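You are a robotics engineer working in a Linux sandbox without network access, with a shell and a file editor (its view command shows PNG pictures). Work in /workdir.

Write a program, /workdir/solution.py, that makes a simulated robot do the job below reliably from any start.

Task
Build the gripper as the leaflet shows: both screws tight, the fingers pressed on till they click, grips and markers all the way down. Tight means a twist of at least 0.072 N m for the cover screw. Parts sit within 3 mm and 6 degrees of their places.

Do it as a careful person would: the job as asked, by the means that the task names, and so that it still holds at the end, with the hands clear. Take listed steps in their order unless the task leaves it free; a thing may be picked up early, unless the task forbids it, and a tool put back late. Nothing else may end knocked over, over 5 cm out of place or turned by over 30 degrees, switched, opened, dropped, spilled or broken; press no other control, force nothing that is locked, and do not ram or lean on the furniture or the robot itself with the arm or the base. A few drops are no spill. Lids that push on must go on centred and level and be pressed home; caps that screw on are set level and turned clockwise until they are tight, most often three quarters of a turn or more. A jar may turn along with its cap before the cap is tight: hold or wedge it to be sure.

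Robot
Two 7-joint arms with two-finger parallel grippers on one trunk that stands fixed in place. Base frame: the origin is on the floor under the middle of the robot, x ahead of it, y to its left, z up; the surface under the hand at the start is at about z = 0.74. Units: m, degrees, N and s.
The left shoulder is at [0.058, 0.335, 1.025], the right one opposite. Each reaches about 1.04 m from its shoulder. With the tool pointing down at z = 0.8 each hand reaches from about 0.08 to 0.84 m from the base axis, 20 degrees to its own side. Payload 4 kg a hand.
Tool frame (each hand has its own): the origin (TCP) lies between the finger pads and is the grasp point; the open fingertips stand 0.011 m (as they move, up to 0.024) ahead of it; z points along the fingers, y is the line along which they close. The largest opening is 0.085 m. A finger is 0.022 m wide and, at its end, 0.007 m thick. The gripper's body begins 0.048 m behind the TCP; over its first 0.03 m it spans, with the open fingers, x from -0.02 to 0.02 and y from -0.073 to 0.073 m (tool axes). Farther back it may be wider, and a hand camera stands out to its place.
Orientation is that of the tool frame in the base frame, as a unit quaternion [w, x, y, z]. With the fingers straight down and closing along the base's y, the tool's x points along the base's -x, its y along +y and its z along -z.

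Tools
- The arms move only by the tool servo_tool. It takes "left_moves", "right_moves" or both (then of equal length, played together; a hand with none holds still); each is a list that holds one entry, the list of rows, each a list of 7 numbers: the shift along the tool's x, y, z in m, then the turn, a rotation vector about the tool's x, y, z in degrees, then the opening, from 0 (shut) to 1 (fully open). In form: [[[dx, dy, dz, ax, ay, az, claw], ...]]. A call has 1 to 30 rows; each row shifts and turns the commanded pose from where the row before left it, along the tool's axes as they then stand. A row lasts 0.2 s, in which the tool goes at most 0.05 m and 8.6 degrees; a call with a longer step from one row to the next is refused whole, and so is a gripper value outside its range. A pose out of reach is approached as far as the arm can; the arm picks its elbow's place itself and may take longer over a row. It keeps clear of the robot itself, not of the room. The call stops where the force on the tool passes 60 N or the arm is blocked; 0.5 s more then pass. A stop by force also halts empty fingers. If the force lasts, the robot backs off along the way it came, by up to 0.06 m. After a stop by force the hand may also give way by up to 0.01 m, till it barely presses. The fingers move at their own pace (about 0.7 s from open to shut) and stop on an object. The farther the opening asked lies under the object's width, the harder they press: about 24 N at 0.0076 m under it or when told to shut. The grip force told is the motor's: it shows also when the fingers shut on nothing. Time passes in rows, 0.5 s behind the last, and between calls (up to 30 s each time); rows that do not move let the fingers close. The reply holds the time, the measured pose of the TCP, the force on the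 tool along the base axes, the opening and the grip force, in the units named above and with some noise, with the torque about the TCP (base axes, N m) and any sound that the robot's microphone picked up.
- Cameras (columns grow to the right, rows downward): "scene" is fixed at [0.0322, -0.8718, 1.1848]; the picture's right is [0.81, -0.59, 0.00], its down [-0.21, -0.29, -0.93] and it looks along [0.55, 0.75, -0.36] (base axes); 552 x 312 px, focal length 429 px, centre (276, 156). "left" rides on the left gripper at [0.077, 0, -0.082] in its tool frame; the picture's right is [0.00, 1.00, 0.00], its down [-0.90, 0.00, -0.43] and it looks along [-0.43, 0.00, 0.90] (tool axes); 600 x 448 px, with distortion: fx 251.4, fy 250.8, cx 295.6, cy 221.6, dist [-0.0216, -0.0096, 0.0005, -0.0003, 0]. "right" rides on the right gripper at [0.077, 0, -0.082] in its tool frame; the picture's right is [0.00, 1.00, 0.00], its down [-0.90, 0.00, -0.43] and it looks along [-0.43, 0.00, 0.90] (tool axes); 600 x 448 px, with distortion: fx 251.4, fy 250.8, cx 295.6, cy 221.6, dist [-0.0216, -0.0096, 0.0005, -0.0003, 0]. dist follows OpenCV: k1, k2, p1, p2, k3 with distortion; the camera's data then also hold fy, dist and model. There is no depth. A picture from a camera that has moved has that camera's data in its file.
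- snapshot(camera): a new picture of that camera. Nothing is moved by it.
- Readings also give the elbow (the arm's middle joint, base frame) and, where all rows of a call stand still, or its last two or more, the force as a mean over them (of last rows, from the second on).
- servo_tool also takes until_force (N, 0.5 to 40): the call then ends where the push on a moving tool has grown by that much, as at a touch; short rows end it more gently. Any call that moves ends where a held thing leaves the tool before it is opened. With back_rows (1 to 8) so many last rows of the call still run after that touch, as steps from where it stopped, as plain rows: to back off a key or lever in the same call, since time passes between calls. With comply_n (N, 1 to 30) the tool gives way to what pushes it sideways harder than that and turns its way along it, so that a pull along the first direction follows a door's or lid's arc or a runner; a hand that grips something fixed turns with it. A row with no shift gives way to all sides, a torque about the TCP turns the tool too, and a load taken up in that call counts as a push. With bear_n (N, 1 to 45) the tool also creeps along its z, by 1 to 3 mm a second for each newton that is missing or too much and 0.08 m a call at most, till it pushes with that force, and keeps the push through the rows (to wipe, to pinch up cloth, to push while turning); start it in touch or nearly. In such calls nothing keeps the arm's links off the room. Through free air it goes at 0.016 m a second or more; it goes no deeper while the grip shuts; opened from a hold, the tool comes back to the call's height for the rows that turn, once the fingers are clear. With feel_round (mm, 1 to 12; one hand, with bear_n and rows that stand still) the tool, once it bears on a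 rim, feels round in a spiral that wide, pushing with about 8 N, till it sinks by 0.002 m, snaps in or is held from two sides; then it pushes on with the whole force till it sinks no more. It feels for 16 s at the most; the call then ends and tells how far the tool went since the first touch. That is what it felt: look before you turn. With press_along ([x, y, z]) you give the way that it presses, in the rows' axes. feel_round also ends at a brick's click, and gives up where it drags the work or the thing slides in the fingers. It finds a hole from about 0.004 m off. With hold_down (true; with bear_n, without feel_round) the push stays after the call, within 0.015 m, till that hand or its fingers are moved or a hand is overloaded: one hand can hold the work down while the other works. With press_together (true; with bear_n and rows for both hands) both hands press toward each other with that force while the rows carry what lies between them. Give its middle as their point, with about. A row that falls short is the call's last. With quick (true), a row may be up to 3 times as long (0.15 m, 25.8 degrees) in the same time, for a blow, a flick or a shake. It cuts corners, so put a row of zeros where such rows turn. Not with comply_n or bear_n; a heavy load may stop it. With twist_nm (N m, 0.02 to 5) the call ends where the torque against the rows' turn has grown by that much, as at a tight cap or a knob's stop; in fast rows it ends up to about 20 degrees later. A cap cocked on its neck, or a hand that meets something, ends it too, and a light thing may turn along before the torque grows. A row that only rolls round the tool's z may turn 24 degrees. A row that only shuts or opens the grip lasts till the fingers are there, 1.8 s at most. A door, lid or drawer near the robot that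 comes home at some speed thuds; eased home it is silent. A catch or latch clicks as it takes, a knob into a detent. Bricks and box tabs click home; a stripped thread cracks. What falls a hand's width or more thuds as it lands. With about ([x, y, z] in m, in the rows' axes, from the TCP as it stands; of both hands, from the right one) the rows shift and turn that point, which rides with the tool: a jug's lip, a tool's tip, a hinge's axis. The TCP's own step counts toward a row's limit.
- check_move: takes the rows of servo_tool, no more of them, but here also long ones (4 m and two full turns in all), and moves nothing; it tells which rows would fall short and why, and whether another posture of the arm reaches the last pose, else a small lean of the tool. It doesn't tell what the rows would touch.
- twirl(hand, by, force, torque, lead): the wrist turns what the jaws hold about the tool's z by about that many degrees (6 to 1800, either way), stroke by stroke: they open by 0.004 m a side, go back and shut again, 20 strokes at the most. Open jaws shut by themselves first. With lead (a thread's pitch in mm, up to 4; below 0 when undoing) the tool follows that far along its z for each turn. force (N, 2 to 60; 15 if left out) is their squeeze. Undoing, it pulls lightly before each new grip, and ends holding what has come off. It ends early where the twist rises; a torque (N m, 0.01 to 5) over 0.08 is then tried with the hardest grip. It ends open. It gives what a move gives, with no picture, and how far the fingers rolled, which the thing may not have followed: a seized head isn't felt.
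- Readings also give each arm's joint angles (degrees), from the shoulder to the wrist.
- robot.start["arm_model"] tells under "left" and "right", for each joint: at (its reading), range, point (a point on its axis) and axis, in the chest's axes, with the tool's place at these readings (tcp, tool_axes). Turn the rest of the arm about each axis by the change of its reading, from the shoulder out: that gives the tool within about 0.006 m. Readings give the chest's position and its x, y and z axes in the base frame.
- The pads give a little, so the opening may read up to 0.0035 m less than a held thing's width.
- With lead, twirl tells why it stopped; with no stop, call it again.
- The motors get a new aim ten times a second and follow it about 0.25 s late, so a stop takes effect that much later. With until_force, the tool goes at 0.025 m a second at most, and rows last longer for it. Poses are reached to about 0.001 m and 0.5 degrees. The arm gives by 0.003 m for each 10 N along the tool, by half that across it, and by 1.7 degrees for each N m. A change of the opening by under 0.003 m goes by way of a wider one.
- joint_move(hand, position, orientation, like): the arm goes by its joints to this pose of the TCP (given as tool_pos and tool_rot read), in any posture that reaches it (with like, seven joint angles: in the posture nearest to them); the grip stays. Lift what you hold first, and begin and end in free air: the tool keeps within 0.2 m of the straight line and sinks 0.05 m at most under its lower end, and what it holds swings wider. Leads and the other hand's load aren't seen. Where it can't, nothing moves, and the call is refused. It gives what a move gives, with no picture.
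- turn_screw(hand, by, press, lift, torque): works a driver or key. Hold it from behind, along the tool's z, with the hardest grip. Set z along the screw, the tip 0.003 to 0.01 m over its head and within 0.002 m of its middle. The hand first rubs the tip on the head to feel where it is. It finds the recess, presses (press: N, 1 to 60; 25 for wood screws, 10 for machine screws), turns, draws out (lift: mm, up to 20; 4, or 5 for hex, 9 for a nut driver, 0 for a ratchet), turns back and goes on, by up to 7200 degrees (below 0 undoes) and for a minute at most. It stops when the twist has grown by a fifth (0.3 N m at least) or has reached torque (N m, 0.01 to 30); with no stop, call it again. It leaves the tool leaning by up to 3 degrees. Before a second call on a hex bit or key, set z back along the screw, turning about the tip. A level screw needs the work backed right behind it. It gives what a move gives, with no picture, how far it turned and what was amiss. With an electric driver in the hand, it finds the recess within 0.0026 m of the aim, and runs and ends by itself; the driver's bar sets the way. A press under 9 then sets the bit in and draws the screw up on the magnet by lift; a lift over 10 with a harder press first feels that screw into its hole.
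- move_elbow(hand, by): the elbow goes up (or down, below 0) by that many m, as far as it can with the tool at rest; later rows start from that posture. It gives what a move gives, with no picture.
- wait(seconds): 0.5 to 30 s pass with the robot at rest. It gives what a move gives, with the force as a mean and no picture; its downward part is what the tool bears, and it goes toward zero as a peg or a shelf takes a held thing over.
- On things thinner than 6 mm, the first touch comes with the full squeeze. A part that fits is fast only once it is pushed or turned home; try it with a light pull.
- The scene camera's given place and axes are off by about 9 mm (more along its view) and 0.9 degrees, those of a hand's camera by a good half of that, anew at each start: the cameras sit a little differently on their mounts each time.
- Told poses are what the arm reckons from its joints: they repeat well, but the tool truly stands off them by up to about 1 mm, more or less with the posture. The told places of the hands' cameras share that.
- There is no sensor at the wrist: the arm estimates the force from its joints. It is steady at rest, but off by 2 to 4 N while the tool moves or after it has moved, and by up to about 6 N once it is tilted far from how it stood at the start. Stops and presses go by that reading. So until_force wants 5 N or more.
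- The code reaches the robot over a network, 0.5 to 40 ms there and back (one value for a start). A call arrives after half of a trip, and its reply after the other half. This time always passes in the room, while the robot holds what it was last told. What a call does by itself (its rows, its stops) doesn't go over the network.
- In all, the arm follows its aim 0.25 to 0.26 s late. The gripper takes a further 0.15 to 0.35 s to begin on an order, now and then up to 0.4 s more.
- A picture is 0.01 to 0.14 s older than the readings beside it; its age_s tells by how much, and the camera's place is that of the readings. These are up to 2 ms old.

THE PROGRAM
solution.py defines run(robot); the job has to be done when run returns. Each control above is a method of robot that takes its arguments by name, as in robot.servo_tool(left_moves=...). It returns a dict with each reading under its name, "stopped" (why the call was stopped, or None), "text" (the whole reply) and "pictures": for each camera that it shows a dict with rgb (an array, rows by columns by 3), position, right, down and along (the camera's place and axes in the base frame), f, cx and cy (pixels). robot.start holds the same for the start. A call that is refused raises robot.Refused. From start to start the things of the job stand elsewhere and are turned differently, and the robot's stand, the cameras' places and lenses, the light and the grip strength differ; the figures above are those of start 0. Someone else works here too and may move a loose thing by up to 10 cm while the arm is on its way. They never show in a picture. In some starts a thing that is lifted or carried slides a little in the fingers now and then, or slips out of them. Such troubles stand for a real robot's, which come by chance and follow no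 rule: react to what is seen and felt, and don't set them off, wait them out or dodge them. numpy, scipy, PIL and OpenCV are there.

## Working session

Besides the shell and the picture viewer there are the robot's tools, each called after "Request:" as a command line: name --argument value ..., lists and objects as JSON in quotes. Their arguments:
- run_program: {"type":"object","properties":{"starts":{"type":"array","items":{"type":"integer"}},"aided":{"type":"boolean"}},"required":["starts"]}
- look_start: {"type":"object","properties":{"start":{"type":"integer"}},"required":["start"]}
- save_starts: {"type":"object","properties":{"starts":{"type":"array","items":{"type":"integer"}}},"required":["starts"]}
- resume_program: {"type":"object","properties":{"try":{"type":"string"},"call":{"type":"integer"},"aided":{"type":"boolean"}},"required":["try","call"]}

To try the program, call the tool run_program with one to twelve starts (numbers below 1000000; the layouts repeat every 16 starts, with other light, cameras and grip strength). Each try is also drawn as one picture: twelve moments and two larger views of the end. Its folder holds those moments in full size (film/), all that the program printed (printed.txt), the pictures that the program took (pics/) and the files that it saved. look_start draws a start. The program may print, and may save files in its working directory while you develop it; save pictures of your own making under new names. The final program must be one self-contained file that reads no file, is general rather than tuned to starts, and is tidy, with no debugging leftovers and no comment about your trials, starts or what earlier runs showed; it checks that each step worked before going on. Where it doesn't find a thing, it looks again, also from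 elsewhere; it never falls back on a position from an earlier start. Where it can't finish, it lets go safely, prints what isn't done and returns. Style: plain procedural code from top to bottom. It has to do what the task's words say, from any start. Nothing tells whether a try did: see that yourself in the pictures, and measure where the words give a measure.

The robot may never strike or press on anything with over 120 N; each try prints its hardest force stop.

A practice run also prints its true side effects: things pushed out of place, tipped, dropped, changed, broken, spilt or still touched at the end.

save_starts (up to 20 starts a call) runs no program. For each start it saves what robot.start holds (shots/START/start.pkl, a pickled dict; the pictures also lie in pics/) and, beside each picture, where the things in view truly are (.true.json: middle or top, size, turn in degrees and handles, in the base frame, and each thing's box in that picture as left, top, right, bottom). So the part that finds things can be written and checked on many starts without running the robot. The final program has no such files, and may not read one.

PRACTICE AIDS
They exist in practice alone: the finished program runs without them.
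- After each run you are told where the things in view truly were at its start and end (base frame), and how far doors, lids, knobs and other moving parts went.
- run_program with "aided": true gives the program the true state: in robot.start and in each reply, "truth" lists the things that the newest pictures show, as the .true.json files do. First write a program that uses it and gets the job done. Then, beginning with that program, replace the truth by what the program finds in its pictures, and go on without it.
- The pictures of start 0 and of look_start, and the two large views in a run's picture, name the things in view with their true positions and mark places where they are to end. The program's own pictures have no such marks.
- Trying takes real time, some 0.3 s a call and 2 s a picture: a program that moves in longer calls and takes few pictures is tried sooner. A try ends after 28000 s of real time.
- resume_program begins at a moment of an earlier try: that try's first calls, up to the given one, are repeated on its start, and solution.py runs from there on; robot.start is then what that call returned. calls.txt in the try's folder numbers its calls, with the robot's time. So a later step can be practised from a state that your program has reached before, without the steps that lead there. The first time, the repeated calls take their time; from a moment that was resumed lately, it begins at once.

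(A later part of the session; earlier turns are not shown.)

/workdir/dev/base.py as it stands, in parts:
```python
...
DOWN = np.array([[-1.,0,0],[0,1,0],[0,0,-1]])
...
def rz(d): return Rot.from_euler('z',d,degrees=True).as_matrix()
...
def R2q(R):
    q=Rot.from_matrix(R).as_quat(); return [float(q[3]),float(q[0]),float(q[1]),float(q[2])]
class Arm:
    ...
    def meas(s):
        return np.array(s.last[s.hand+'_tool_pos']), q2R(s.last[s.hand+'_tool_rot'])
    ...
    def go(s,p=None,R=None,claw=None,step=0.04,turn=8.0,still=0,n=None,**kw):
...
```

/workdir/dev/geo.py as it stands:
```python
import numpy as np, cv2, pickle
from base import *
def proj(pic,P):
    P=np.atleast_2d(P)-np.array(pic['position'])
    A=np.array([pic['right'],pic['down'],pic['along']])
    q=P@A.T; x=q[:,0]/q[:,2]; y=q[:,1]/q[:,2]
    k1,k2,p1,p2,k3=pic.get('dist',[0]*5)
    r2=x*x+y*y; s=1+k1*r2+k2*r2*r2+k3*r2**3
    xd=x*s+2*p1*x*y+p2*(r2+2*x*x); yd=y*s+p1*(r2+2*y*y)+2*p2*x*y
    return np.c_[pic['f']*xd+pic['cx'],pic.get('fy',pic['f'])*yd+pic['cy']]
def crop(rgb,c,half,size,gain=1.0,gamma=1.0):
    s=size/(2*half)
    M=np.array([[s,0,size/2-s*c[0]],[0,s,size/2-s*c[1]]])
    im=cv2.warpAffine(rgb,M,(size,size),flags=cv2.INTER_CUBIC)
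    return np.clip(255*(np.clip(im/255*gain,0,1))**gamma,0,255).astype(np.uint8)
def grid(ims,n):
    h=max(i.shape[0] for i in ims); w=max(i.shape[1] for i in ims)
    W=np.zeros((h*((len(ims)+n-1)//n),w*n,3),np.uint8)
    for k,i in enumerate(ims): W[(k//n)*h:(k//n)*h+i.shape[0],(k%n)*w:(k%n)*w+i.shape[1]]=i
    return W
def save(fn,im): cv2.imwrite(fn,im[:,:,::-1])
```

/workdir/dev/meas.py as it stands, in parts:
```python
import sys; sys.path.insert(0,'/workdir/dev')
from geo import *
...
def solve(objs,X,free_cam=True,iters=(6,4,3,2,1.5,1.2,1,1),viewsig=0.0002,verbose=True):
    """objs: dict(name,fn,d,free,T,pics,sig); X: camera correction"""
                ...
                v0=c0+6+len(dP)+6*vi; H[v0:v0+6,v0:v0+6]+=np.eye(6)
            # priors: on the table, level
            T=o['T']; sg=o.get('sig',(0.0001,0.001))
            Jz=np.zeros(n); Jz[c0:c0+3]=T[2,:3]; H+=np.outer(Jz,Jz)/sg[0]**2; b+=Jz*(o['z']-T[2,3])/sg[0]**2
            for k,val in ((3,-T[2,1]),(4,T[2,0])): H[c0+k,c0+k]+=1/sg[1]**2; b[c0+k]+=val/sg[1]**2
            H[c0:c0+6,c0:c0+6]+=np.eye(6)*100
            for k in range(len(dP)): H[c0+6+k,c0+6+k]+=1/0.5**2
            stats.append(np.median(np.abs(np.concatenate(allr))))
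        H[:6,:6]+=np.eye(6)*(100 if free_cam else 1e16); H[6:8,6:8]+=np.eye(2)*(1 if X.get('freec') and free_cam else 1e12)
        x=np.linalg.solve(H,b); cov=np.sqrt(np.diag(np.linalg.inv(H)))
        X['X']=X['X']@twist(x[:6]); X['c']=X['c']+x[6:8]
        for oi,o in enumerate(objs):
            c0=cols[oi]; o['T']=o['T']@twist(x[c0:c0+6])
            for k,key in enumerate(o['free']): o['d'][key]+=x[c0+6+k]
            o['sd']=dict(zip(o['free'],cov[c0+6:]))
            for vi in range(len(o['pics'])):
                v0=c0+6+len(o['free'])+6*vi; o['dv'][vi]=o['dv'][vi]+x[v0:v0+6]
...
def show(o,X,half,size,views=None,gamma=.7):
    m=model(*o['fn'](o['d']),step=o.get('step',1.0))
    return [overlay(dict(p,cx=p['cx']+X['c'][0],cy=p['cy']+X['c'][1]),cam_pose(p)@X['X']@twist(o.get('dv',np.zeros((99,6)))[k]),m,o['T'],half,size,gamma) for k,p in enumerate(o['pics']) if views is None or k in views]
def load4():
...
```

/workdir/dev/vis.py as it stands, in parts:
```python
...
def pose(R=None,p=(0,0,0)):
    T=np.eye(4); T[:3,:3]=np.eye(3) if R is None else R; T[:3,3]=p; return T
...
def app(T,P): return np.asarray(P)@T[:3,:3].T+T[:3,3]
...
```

View /workdir/v/a.png

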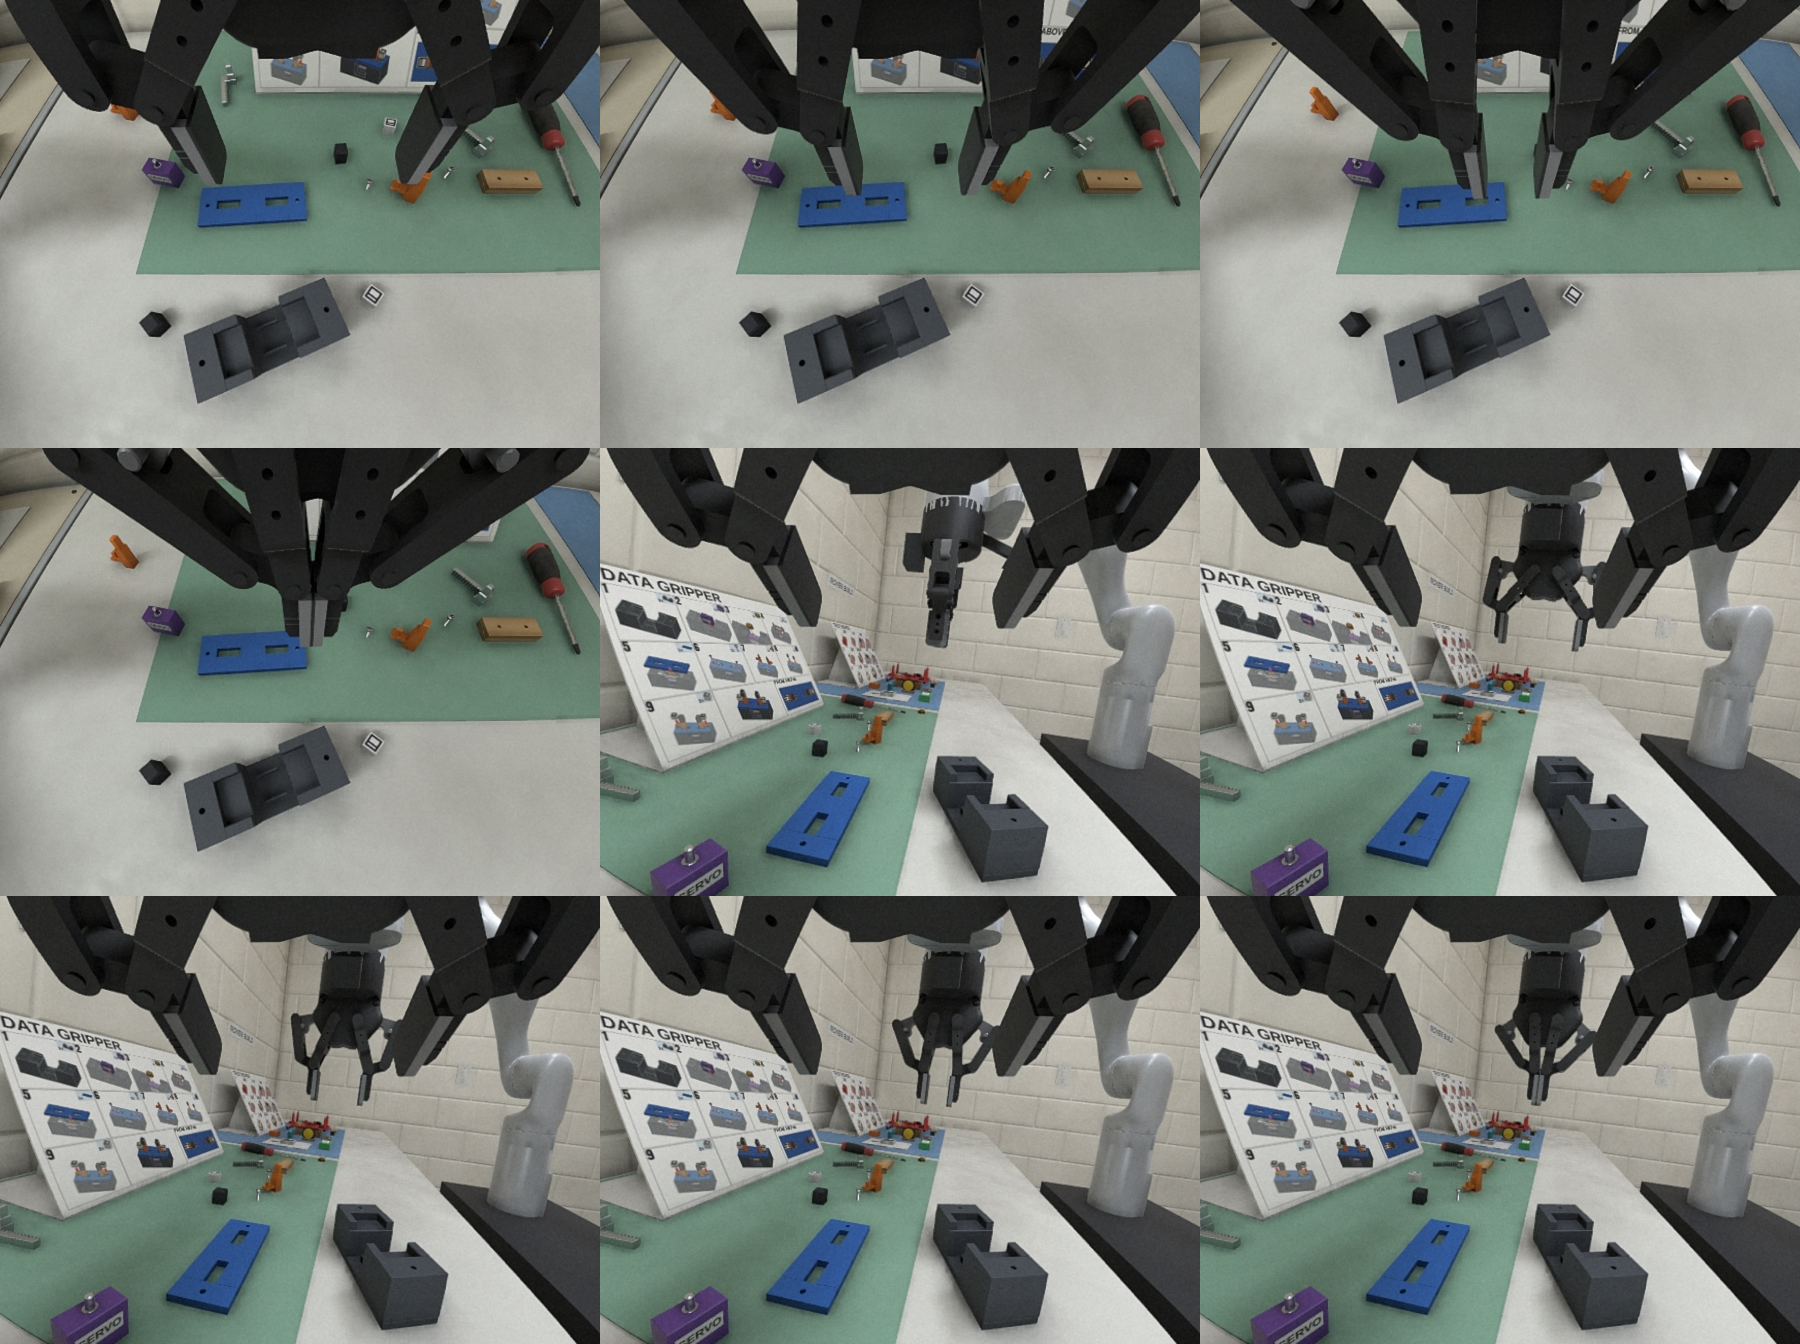

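```bash
cd /workdir; python3 - <<'EOF'
s=open('dev/meas.py').read()
s=s.replace("""        H[:6,:6]+=np.eye(6)*(100 if free_cam else 1e16);""","""        sg=np.r_[[.004]*3,[.002]*3]; H[:6,:6]+=np.diag(1/sg**2); b[:6]-=np.r_[X['X'][:3,3],Rot.from_matrix(X['X'][:3,:3]).as_rotvec()]/sg**2
        H[:6,:6]+=np.eye(6)*(100 if free_cam else 1e16);""")
s+='''
def load45():
    O=load4()
    o=pickle.load(open('/workdir/runs/005_start0/parts.pkl','rb'))
    for n,h,p,r in o[22:]:
        O[n.split()[-1]]['pics'].append(p)
    O['cover']['pics']+=[o[0][2],o[12][2]]
    return O
'''
open('dev/meas.py','w').write(s)
EOF
cat > dev/m1.py <<'EOF'
from meas import *
O=load45(); X=dict(X=np.eye(4),c=np.zeros(2))
X['X'][:3,3]=[-0.004,0,0]
S=[O['housing'],O['cover']]
solve(S,X,iters=(10,10,8,8,6,6,4,4,3,3))
for k in ('housing','cover'): O[k]['free']=[q for q in O[k]['d'] if q not in ()]
solve(S,X)
X['freec']=1
solve(S,X,iters=(1.5,1,1,1))
print(np.array(O['housing']['dv']).round(5)*1000)
save('v/a.png',grid(show(O['housing'],X,150,600,(0,1,6,7),.5)+show(O['cover'],X,130,600,(1,2)),3))
pickle.dump((X,O),open('dev/m1.pkl','wb'))
EOF
time python3 dev/m1.py
```

```text
cam [ 2.9   4.49 -5.05] [ 1.14 -0.42  1.76] [-0. -0.] res [0.88 0.21]
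housing [377.2 -21.5 739.2] [  0.7  -0.5 110.4] {}
cover [544.7  11.4 737.7] [ -0.4   0.  -87.8] {}
cam [ 2.17  2.23 -6.94] [0.34 0.03 0.33] [-0. -0.] res [0.23 0.12]
housing [377.3 -21.8 737.9] [-0.000e+00  1.000e-01  1.122e+02] {'L': 71.73, 'W': 29.37, 'H': 52.86, 'floor': 6.77, 'gap': 21.14, 'gap2': 21.72, 'pz': 43.11, 'px': 45.61, 'py': 19.47, 'rl': 12.43, 'ry': 12.28, 'ry2': 13.67, 'rz': 14.63, 'hr': 2.65, 'hx': 60.75}
cover [544.8  12.  739.7] [ -0.    0.  -86.2] {'L': 71.01, 'W': 29.06, 'H': 7.01, 's0': 16.18, 's1': 48.09, 'sy': 6.51, 'hr': 2.73, 'hx': 60.06}
cam [ 1.96  1.78 -6.72] [ 0.38 -0.08  0.2 ] [-1.04 -0.95] res [0.23 0.12]
housing [377.4 -21.8 737.8] [ -0.   -0.  112.3] {'L': 71.47, 'W': 29.23, 'H': 52.59, 'floor': 6.93, 'gap': 21.14, 'gap2': 21.62, 'pz': 42.69, 'px': 45.43, 'py': 19.39, 'rl': 12.35, 'ry': 12.3, 'ry2': 13.71, 'rz': 14.8, 'hr': 2.64, 'hx': 60.51}
cover [544.8  12.1 739.8] [  0.    0.  -86.1] {'L': 70.91, 'W': 29.03, 'H': 7.01, 's0': 16.14, 's1': 48.02, 'sy': 6.51, 'hr': 2.73, 'hx': 59.97}
[[-0.82 -1.06  2.87  2.45 -1.23 -0.21]
 [ 0.02 -0.53 -2.67 -0.2  -1.17  0.16]
 [-0.45  0.94 -2.05 -0.59  0.12  0.1 ]
 [ 0.5   2.17 -1.45 -1.09 -0.47 -0.06]
 [-5.27 -1.73 -3.04  1.24 -8.23 -1.98]
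 [ 2.24  0.78 -1.96 -0.93  5.09  2.16]
 [-1.68 -0.65  4.1   2.46 -2.08 -0.38]
 [-3.24 -2.94  3.55  2.84 -4.19  0.08]
 [-0.09  1.2  -1.59 -1.5  -0.06  0.76]
 [ 1.45  0.19  2.53  0.67  1.84 -0.07]]
real	0m18.635s
user	0m33.299s
sys	0m1.204s
```

View /workdir/v/a.png

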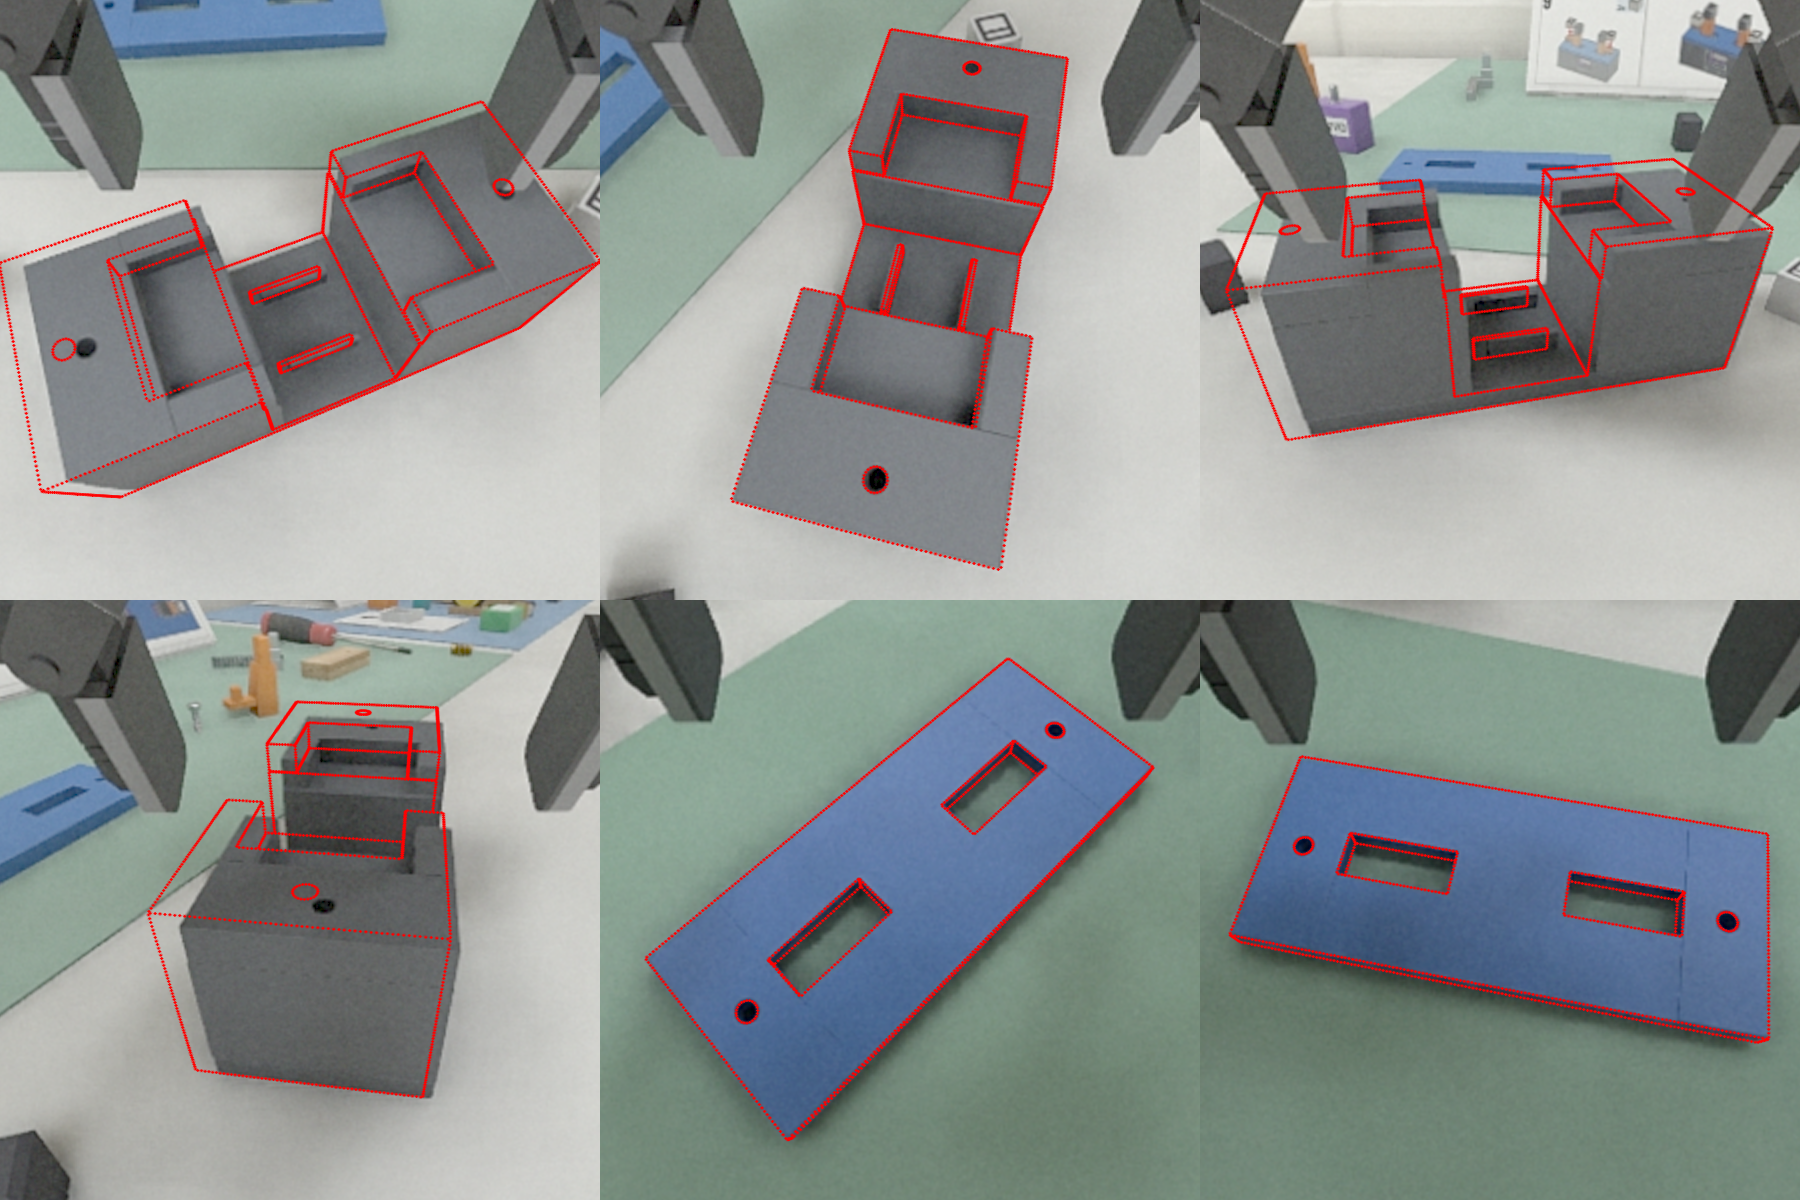

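```bash
cd /workdir; cat > dev/m1.py <<'EOF'
from meas import *
O=load45(); X=dict(X=np.eye(4),c=np.zeros(2))
X['X'][:3,3]=[0.002,0.002,-0.006]
S=[O['housing'],O['cover']]
O['housing']['d'].update(px=45,floor=7,rl=12,rz=15,hr=2.6)
solve(S,X,iters=(10,10,8,8,6,6,4,4,3,3),viewsig=1e-6)
for k in ('housing','cover'): O[k]['free']=[q for q in O[k]['d'] if q not in ('L',)]
solve(S,X,viewsig=1e-6)
solve(S,X,iters=(1.5,1,1,1),viewsig=3e-5)
X['freec']=1
solve(S,X,iters=(1.5,1,1,1),viewsig=3e-5)
print(np.array(O['housing']['dv']).round(5)*1000)
pickle.dump((X,O),open('dev/m1.pkl','wb'))
EOF
time python3 dev/m1.py
```

```text
cam [ 3.23  2.27 -7.84] [0.1  0.15 0.15] [ 0. -0.] res [0.35 0.21]
housing [379.3 -22.1 737.2] [-0.000e+00  1.000e-01  1.124e+02] {}
cover [545.   12.2 739.8] [  0.   -0.  -86.1] {}
cam [ 3.25  1.96 -7.58] [0.05 0.14 0.15] [ 0. -0.] res [0.24 0.16]
housing [379.3 -22.2 737.8] [0.000e+00 1.000e-01 1.124e+02] {'W': 29.02, 'H': 52.02, 'floor': 6.81, 'gap': 20.68, 'gap2': 21.53, 'pz': 41.63, 'px': 45.22, 'py': 19.33, 'rl': 12.39, 'ry': 11.85, 'ry2': 12.77, 'rz': 13.37, 'hr': 2.62, 'hx': 60.14}
cover [545.   12.2 740.2] [  0.   -0.  -86.1] {'W': 29.06, 'H': 7.22, 's0': 16.19, 's1': 48.1, 'sy': 6.52, 'hr': 2.72, 'hx': 60.05}
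cam [ 3.37  2.01 -7.38] [0.09 0.1  0.2 ] [ 0. -0.] res [0.2  0.12]
housing [379.3 -22.2 737.8] [ -0.    0.  112.3] {'W': 29.0, 'H': 51.9, 'floor': 6.78, 'gap': 20.65, 'gap2': 21.51, 'pz': 41.57, 'px': 45.18, 'py': 19.32, 'rl': 12.38, 'ry': 11.81, 'ry2': 12.39, 'rz': 13.45, 'hr': 2.62, 'hx': 60.13}
cover [545.   12.2 740. ] [  0.   -0.  -86.1] {'W': 29.07, 'H': 7.11, 's0': 16.19, 's1': 48.1, 'sy': 6.52, 'hr': 2.73, 'hx': 60.06}
cam [ 3.32  1.93 -7.29] [0.24 0.04 0.18] [-0.37 -0.82] res [0.19 0.12]
housing [379.3 -22.2 737.8] [ -0.    0.  112.4] {'W': 28.99, 'H': 51.84, 'floor': 6.82, 'gap': 20.64, 'gap2': 21.5, 'pz': 41.55, 'px': 45.16, 'py': 19.31, 'rl': 12.36, 'ry': 11.8, 'ry2': 12.13, 'rz': 13.44, 'hr': 2.62, 'hx': 60.11}
cover [545.   12.2 740.1] [ -0.   -0.  -86.1] {'W': 29.07, 'H': 7.08, 's0': 16.17, 's1': 48.09, 'sy': 6.52, 'hr': 2.73, 'hx': 60.04}
[[ 0.08  0.09 -0.05 -0.14  0.12 -0.02]
 [-0.09  0.02  0.01 -0.04 -0.12 -0.01]
 [ 0.09  0.   -0.02  0.02  0.12 -0.01]
 [-0.05  0.06  0.   -0.06 -0.09  0.01]
 [-0.01 -0.01  0.1   0.05 -0.01 -0.  ]
 [-0.12 -0.03 -0.03  0.07 -0.08  0.01]
 [ 0.09  0.04  0.01 -0.03  0.13  0.01]
 [-0.04 -0.09 -0.02  0.08 -0.03 -0.01]
 [ 0.08  0.09  0.04 -0.13  0.11  0.01]
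 [ 0.05 -0.03  0.04  0.01  0.07 -0.01]]
real	0m23.296s
user	0m38.763s
sys	0m1.249s
```

```bash
cd /workdir; cat > dev/m2.py <<'EOF'
from meas import *
X,O=pickle.load(open('dev/m1.pkl','rb'))
X['c']=X['c']*1
def cen(o,flip=0):
    V=np.concatenate(o['fn'](o['d'])[0]); c=(V.min(0)+V.max(0))/2; c[2]=0
    o['T']=o['T']@pose(rz(flip))@pose(None,-c)
cen(O['rack'],int(sys.argv[1])); cen(O['finger'],int(sys.argv[2]))
ims=[]
for k in ('rack','finger'):
    O[k]['step']=.7
    ims+=show(O[k],X,75,450,(1,6,7,8),.8)
save('v/a.png',grid(ims,4))
pickle.dump((X,O),open('dev/m2.pkl','wb'))
EOF
time python3 dev/m2.py 0 0
```

```text
real	0m1.762s
user	0m1.631s
sys	0m0.550s
```

View /workdir/v/a.png

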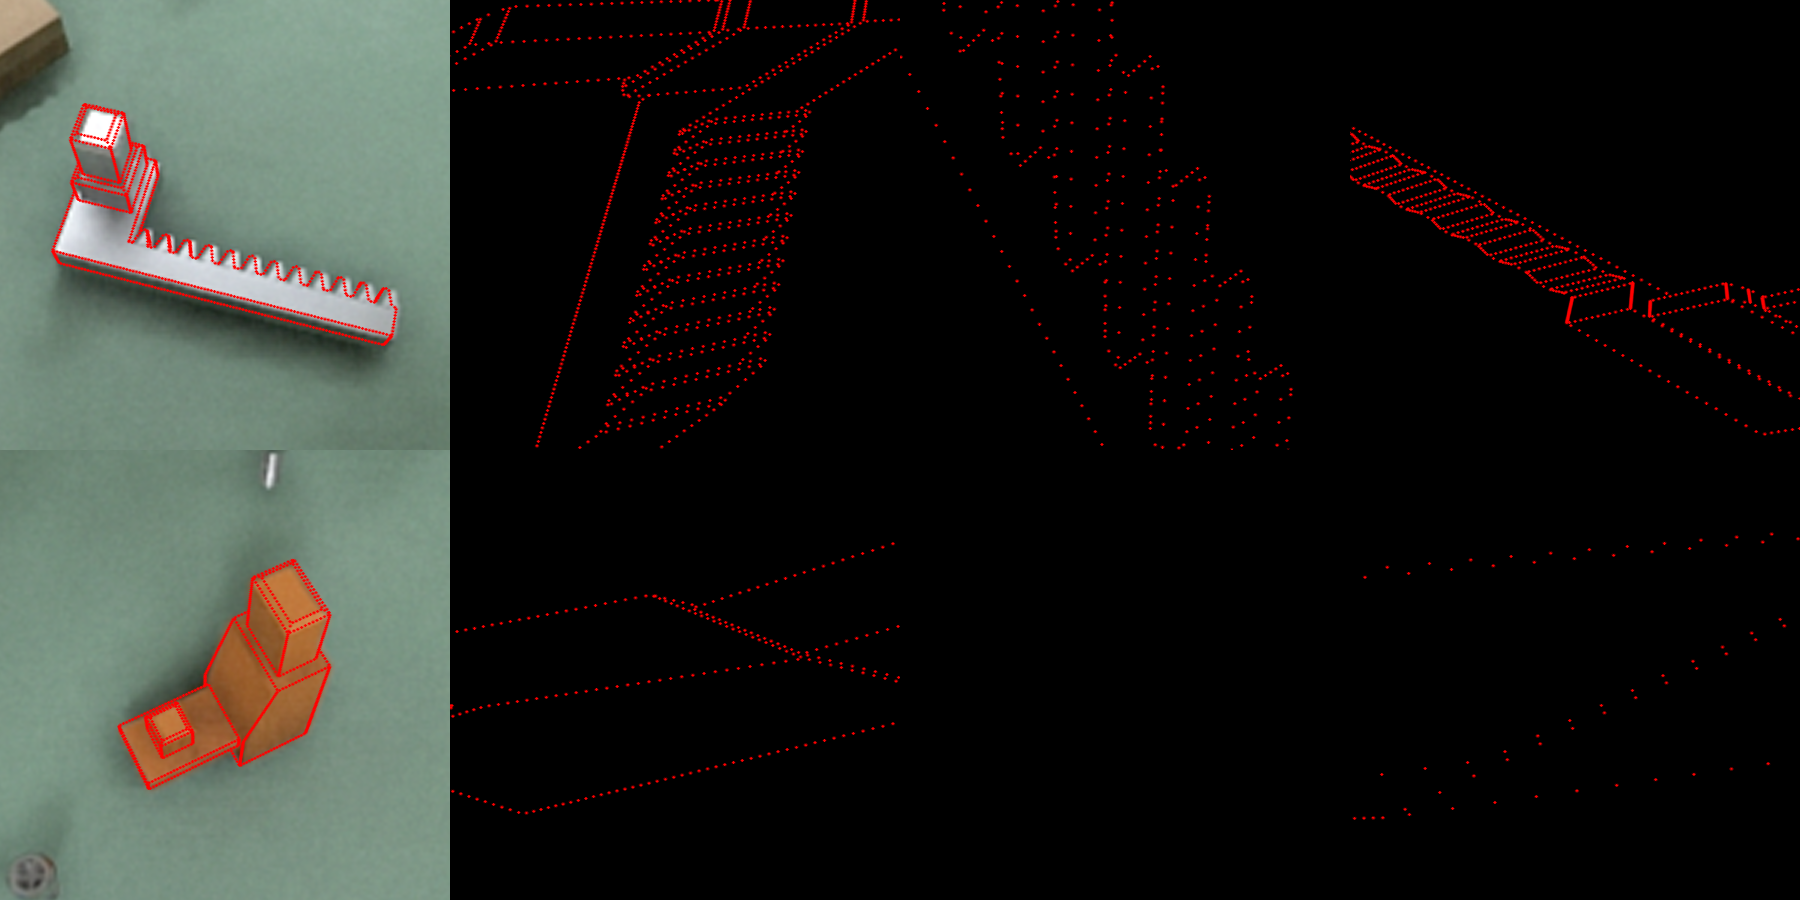

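```bash
cd /workdir; cat > dev/v2.py <<'EOF'
from meas import *
o=pickle.load(open('runs/005_start0/parts.pkl','rb'))
for n,h,p,r in o[22:38]:
    print(n,r['right_tool_pos'],Rot.from_matrix(q2R(r['right_tool_rot'])@DOWN.T).as_euler('ZYX',degrees=True).round(0),r['right_joint angles'],r['stopped'],[k for k in r if not k.startswith(('left','right','chest')) and k not in('t','text','stopped')])
print([l for n,h,p,r in o for l in r['text'].split('\n') if not l.startswith(('left_','right_','chest','t:','right joints'))])
EOF
python3 dev/v2.py
```

```text
gripper housing [0.3445, -0.028, 0.8155] [ 10. -28.   0.] [62.9, 30.4, 0.5, 131.5, 89.3, 21.4, 41.5] None []
gripper housing [0.3616, 0.0088, 0.816] [-60. -28.  -0.] [59.7, 46.1, -6.3, 90.7, 30.5, 64.0, 36.7] None []
gripper housing [0.4018, 0.0045, 0.8159] [-130.  -20.   -0.] [45.6, 51.1, 0.7, 74.3, 1.0, 74.6, 4.3] None []
gripper housing [0.3911, -0.0552, 0.8156] [110. -20.   0.] [36.6, 35.0, 16.1, 113.4, -46.8, 41.9, -55.4] None []
servo [0.6004, 0.1048, 0.8149] [110. -20.  -0.] [37.1, 63.1, 20.1, 49.1, -40.4, 71.2, -84.1] None []
servo [0.602, 0.12, 0.8143] [141. -20.  -0.] [31.8, 82.5, 19.9, 2.1, -39.0, 101.5, -73.3] None []
servo [0.6007, 0.12, 0.8149] [142. -20.  -0.] [31.8, 82.7, 19.9, 1.6, -39.0, 102.0, -72.8] None []
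servo [0.5998, 0.1198, 0.8145] [143. -20.  -1.] [31.8, 82.9, 19.9, 1.1, -38.9, 102.3, -71.7] None []
finger grip [0.6, 0.12, 0.8031] [143. -20.  -1.] [34.5, 79.0, 29.4, 13.5, -47.3, 96.3, -66.2] None []
finger grip [0.562, 0.1074, 0.7995] [ 76. -26.  -9.] [56.4, 52.0, 33.8, 89.4, -70.7, 35.4, -88.4] None []
finger grip [0.5382, 0.1357, 0.7944] [ 14. -27.  -5.] [87.7, 92.6, 104.3, 81.0, -92.4, 76.2, -175.3] None []
finger grip [0.5385, 0.1354, 0.7946] [ 14. -27.  -5.] [87.6, 92.4, 104.3, 81.0, -92.4, 76.1, -175.2] None []
gripper finger [0.5373, 0.1359, 0.7939] [ 14. -27.  -5.] [88.0, 91.8, 103.1, 81.3, -91.7, 75.1, -175.0] None []
gripper finger [0.5946, 0.1169, 0.8031] [133. -13.  -4.] [53.9, 84.3, 97.3, 44.3, -104.3, 102.4, -59.5] None []
gripper finger [0.5955, 0.1274, 0.8028] [152. -14.  -0.] [36.9, 83.0, 95.8, 1.9, -108.2, 102.7, -65.5] None []
gripper finger [0.5945, 0.128, 0.8024] [152. -14.  -1.] [36.9, 83.0, 95.7, 1.7, -108.1, 102.7, -64.9] None []
['left hand out of reach, approached as far as the arm can: row 13 (row 13: joint 6, 7 at its end (1 is at the shoulder); short by 0.008 m and 6.0 degrees)', "left joints allow a turn about the tool's z of: [0.0, -350.0]", 'left hand out of reach, approached as far as the arm can: row 13 (row 13: joint 6, 7 at its end (1 is at the shoulder); short by 0.008 m and 6.0 degrees)', "left joints allow a turn about the tool's z of: [0.0, -350.0]", 'left hand out of reach, approached as far as the arm can: row 13 (row 13: joint 6, 7 at its end (1 is at the shoulder); short by 0.008 m and 6.0 degrees)', "left joints allow a turn about the tool's z of: [0.0, -350.0]", 'left hand out of reach, approached as far as the arm can: row 13 (row 13: joint 6, 7 at its end (1 is at the shoulder); short by 0.008 m and 6.0 degrees)', "left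 joints allow a turn about the tool's z of: [0.0, -350.0]", 'left hand out of reach, approached as far as the arm can: row 13 (row 13: joint 6, 7 at its end (1 is at the shoulder); short by 0.008 m and 6.0 degrees)', "left joints allow a turn about the tool's z of: [0.0, -350.0]", 'left hand out of reach, approached as far as the arm can: row 13 (row 13: joint 6, 7 at its end (1 is at the shoulder); short by 0.008 m and 6.0 degrees)', "left joints allow a turn about the tool's z of: [0.0, -350.0]", 'left hand out of reach, approached as far as the arm can: row 13 (row 13: joint 6, 7 at its end (1 is at the shoulder); short by 0.008 m and 6.0 degrees)', "left joints allow a turn about the tool's z of: [0.0, -350.0]", 'left hand out of reach, approached as far as the arm can: row 13 (row 13: joint 6, 7 at its end (1 is at the shoulder); short by 0.008 m and 6.0 degrees)', "left joints allow a turn about the tool's z of: [0.0, -350.0]", 'left hand out of reach, approached as far as the arm can: row 13 (row 13: joint 6, 7 at its end (1 is at the shoulder); short by 0.008 m and 6.0 degrees)', "left joints allow a turn about the tool's z of: [0.0, -350.0]", 'left hand out of reach, approached as far as the arm can: row 13 (row 13: joint 6, 7 at its end (1 is at the shoulder); short by 0.008 m and 6.0 degrees)', "left joints allow a turn about the tool's z of: [0.0, -350.0]", 'left hand out of reach, approached as far as the arm can: row 13 (row 13: joint 6, 7 at its end (1 is at the shoulder); short by 0.008 m and 6.0 degrees)', "left joints allow a turn about the tool's z of: [0.0, -350.0]", 'right hand out of reach, approached as far as the arm can: row 5 (row 5: joint 4 at its end (1 is at the shoulder); short by 0.004 m and 7.0 degrees)', 'right hand out of reach, approached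 as far as the arm can: row 1 (row 1: joint 4 at its end (1 is at the shoulder); short by 0.005 m and 7.0 degrees)', 'right hand out of reach, approached as far as the arm can: row 1 (row 1: joint 4 at its end (1 is at the shoulder); short by 0.005 m and 7.0 degrees)', 'right hand out of reach, approached as far as the arm can: row 9 (row 9: joint 7 at its end (1 is at the shoulder); short by 0.005 m and 9.0 degrees)', 'right hand out of reach, approached as far as the arm can: row 1 (row 1: joint 7 at its end (1 is at the shoulder); short by 0.004 m and 8.0 degrees)', 'right hand out of reach, approached as far as the arm can: row 3 (row 3: joint 4 at its end (1 is at the shoulder); short by 0.003 m and 4.0 degrees)', 'right hand out of reach, approached as far as the arm can: row 1 (row 1: joint 4 at its end (1 is at the shoulder); short by 0.005 m and 7.0 degrees)', 'right hand out of reach, approached as far as the arm can: row 1 (row 1: joint 7 at its end (1 is at the shoulder); short by 0.006 m and 8.0 degrees)', 'right hand out of reach, approached as far as the arm can: row 4 (row 4: joint 4 at its end (1 is at the shoulder); short by 0.003 m and 4.0 degrees)', 'right hand out of reach, approached as far as the arm can: row 1 (row 1: joint 4 at its end (1 is at the shoulder); short by 0.004 m and 6.0 degrees)', 'right hand out of reach, approached as far as the arm can: row 4 (row 4: joint 7 at its end (1 is at the shoulder); short by 0.004 m and 8.0 degrees)', 'right hand out of reach, approached as far as the arm can: row 6 (row 6: joint 4 at its end (1 is at the shoulder); short by 0.003 m and 4.0 degrees)', 'right hand out of reach, approached as far as the arm can: row 1 (row 1: joint 4 at its end (1 is at the shoulder); short by 0.004 m and 6.0 degrees)']
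```

```bash
cd /workdir
cat > dev/kin.py <<'EOF'
import numpy as np
from vis import *
def chain(arm,q):
    T=np.eye(4); axes=[]; pts=[]
    for p,a,d in zip(arm['point'],arm['axis'],np.radians(q-arm['at'])):
        axes.append(T[:3,:3]@a); pts.append(app(T,p))
        R=cv2.Rodrigues(a*d)[0]; T=T@pose(R,p-R@p)
    return T@arm['tool'],np.array(axes),np.array(pts)
def make_arm(start,h):
    m=start['arm_model'][h]; C=pose(np.array(start['chest axes']).T,start['chest position'])
    ax=np.array(m['axis'])@C[:3,:3].T
    return dict(at=np.array(m['at']),lim=np.array(m['range']),point=app(C,m['point']),axis=ax/np.linalg.norm(ax,axis=1)[:,None],tool=C@pose(Rot.from_matrix(np.array(m['tool_axes']).T).as_matrix(),m['tcp']))
EOF
cat > solution.py <<'EOF'
import sys,os,json,time
sys.path.insert(0,'/workdir/dev')
from base import *
def run(robot):
    a=Arm(robot,'right'); l=Arm(robot,'left')
    l.go([0.35,0.5,1.05])
    log=[]
    def rep(tag):
        p,R=a.meas(); r=a.last
        print(tag,r['t'],((p-a.p)*1000).round(1),Rot.from_matrix(R@a.R.T).as_rotvec(degrees=True).round(2),r['right_joint angles'],r['right_contact_force'],[x for x in r['text'].split('\n') if 'reach' in x])
        log.append((a.p,a.R,r['right_joint angles']))
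    for p,y in [((.5,0,.9),0),((.5,0,.9),-90),((.5,0,.9),-180),((.5,0,.9),-270),((.6,-.4,.9),-270),((.6,-.4,.9),-120),((.4,.1,.9),-120),((.4,.1,.9),0),((.5,0,.9),0)]:
        a.go(p,rz(y)@DOWN); rep('go')
    for k in range(3):
        a.go(still=1); rep('still')
    for d in [(0,0,-.02),(0,0,-.005),(0,0,-.005),(.0003,0,0),(.0003,0,0),(-.0003,0,0),(0,.0003,0),(0,-.0003,0),(0,-.0003,0),(0,0,.01),(0,0,-.01)]:
        a.go(a.p+d); rep(str(d))
    a.last=robot.move_elbow(hand='right',by=0.2); rep('elbow')
    a.go((.6,-.3,.9)); rep('go')
    t=time.time()
    r=robot.check_move(right_moves=[[[0.1,0,0,0,0,200,1],[0.0,0.6,0,0,0,0,1]]]); print({k:v for k,v in r.items()},time.time()-t)
    r=robot.check_move(right_moves=[[[0.1,0,0,0,0,100,1]]]); print({k:v for k,v in r.items()},time.time()-t)
    a.p=np.array([.5,0,.95]); a.R=rz(-200)@DOWN
    a.last=robot.joint_move(hand='right',position=list(a.p),orientation=R2q(a.R),like=[37,45,0,85,0,55,-60]); rep('joint'); print(a.last['text'])
    a.go(a.p+[0,0,-.03]); rep('go')
    a.go(a.p+[0,0,-.04],n=1); rep('go')
    r=robot.servo_tool(right_moves=[[[0,0,0,0,0,24,1]]*3]); a.last=r; a.R=rz(-72)@a.R; rep('roll')
    r=robot.servo_tool(right_moves=[[[0.01,0,0,0,0,-20,1]]*3],quick=True); a.last=r; a.R=rz(60)@a.R; rep('quick')
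    pickle.dump((log,robot.start),open('log.pkl','wb'))
EOF
```

```text
(no output)
```

Request:
run_program --starts '[0]' --aided true

```text
start 0: the program ran to its end; ended at 60 s after 33 calls; force stops 0; side effects: none; picture: runs/006_start0/film.png
truly, at the start (base frame, m): gripper housing middle [0.379, -0.022, 0.764], turned 112.0 degrees; servo middle [0.588, 0.139, 0.762], turned -103.0 degrees; pinion middle [0.499, -0.485, 0.745], turned -69.0 degrees; jaw rack middle [0.777, 0.074, 0.757], turned -170.0 degrees; jaw rack middle [0.662, -0.314, 0.757], turned 35.0 degrees; slotted cover middle [0.545, 0.012, 0.744], turned -86.0 degrees; finger grip middle [0.391, 0.106, 0.75], turned -43.0 degrees; finger marker middle [0.421, -0.133, 0.747], turned -39.0 degrees; finger grip middle [0.626, -0.11, 0.752], turned 95.0 degrees; finger marker middle [0.683, -0.191, 0.749], turned -16.0 degrees; cover screw middle [0.592, -0.263, 0.75], turned -119.0 degrees; cover screw middle [0.572, -0.146, 0.75], turned 37.0 degrees; gripper finger middle [0.725, 0.247, 0.765], turned -105.0 degrees; gripper finger middle [0.563, -0.194, 0.767], turned -118.0 degrees; leaflet middle [0.867, -0.183, 0.873], turned -90.0 degrees; cross screwdriver middle [0.641, -0.448, 0.755], turned 177.0 degrees
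truly, at the end (base frame, m): gripper housing middle [0.379, -0.022, 0.764], turned 112.0 degrees; servo middle [0.588, 0.139, 0.762], turned -103.0 degrees; pinion middle [0.499, -0.485, 0.745], turned -69.0 degrees; jaw rack middle [0.777, 0.074, 0.757], turned -170.0 degrees; jaw rack middle [0.662, -0.314, 0.757], turned 35.0 degrees; slotted cover middle [0.545, 0.012, 0.744], turned -86.0 degrees; finger grip middle [0.391, 0.106, 0.75], turned -43.0 degrees; finger marker middle [0.421, -0.133, 0.747], turned -39.0 degrees; finger grip middle [0.626, -0.11, 0.752], turned 95.0 degrees; finger marker middle [0.683, -0.191, 0.749], turned -16.0 degrees; cover screw middle [0.592, -0.263, 0.75], turned -119.0 degrees; cover screw middle [0.572, -0.146, 0.75], turned 37.0 degrees; gripper finger middle [0.725, 0.247, 0.765], turned -105.0 degrees; gripper finger middle [0.563, -0.194, 0.767], turned -118.0 degrees; leaflet middle [0.867, -0.183, 0.873], turned -90.0 degrees
 {'name': 'finger grip', 'centre': [0.626, -0.11, 0.752], 'size': [0.016, 0.02, 0.024], 'yaw': 95.0, 'tilt': 0, 'foot_top_z': [0.74, 0.764]}, {'name': 'finger marker', 'centre': [0.683, -0.191, 0.749], 'size': [0.018, 0.018, 0.018], 'yaw': -16.0, 'tilt': 0, 'foot_top_z': [0.74, 0.758]}, {'name': 'cover screw', 'centre': [0.592, -0.263, 0.75], 'size': [0.009, 0.009, 0.02], 'yaw': -119.0, 'tilt': 0, 'foot_top_z': [0.74, 0.76]}, {'name': 'cover screw', 'centre': [0.572, -0.146, 0.75], 'size': [0.009, 0.009, 0.02], 'yaw': 37.0, 'tilt': 0, 'foot_top_z': [0.74, 0.76]}, {'name': 'gripper finger', 'centre': [0.725, 0.247, 0.765], 'size': [0.038, 0.017, 0.054], 'yaw': -105.0, 'tilt': 0, 'foot_top_z': [0.738, 0.792]}, {'name': 'gripper finger', 'centre': [0.563, -0.194, 0.767], 'size': [0.038, 0.017, 0.054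], 'yaw': -118.0, 'tilt': 0, 'foot_top_z': [0.74, 0.794]}, {'name': 'cross screwdriver', 'centre': [0.641, -0.448, 0.755], 'size': [0.204, 0.034, 0.031], 'yaw': 177.0, 'tilt': 0, 'foot_top_z': [0.74, 0.771], 'handles': [[0.698, -0.451, 0.755]]}, {'name': 'leaflet', 'centre': [0.867, -0.183, 0.873], 'size': [0.42, 0.193, 0.265], 'yaw': -90.0, 'tilt': 0, 'foot_top_z': [0.74, 1.005]}], 'pictures': {}} 0.39144396781921387
joint 55.9 [-0.1 -0.2 -0.7] [0.02 0.11 0.08] [37.0, 36.9, 0.7, 72.1, -0.5, 71.0, -56.2] [1.8, -1.0, -2.8] []
t: 55.9
left_tool_pos: [0.3496, 0.5001, 1.0502]
left_tool_rot: [0.0, 0.0, 1.0, 0.0]
left_contact_force: [-0.5, -0.8, 0.6]
left_ft_torque: [0.25, -0.5, 0.22]
left_gripper_width: 0.0853
left_grasp_force: 0.0
left_joint angles: [-92.6, 29.9, -93.3, 99.6, 30.1, 83.4, 174.9]
left_elbow: [0.039, 0.5332, 1.3929]
right_tool_pos: [0.4999, -0.0002, 0.9493]
right_tool_rot: [0.0, 0.985, -0.173, -0.001]
right_contact_force: [1.8, -1.0, -2.8]
right_ft_torque: [0.19, 0.29, 0.09]
right_gripper_width: 0.0853
right_grasp_force: 0.1
right_joint angles: [37.0, 36.9, 0.7, 72.1, -0.5, 71.0, -56.2]
right_elbow: [0.2651, -0.1818, 1.361]
chest position: [0.0001, 0.0, 1.0246]
chest axes: [[1.0, 0.0, 0.0], [0.0, 1.0, 0.0], [0.0, 0.0, 1.0]]
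go 56.6 [ 0.  -0.2  0.6] [0.13 0.09 0.08] [37.0, 38.4, 0.7, 75.0, -0.6, 66.6, -56.1] [1.5, 0.8, -1.6] []
go 57.3 [ 0.1 -0.2  0.1] [0.13 0.09 0.08] [37.0, 40.9, 0.7, 78.3, -0.7, 60.9, -56.1] [2.1, -0.3, -1.5] []
roll 58.6 [ 0.1 -0.4 -0.3] [ 0.16 -0.   -0.11] [63.6, 48.6, 52.1, 79.8, -39.2, 70.2, -100.1] [2.2, -0.6, -0.7] []
quick 59.8 [  9.  -27.1  -0.4] [ 0.08 -0.14  0.2 ] [38.7, 39.8, 8.5, 80.8, -6.2, 59.7, -60.9] [2.6, 1.3, -0.9] []
```

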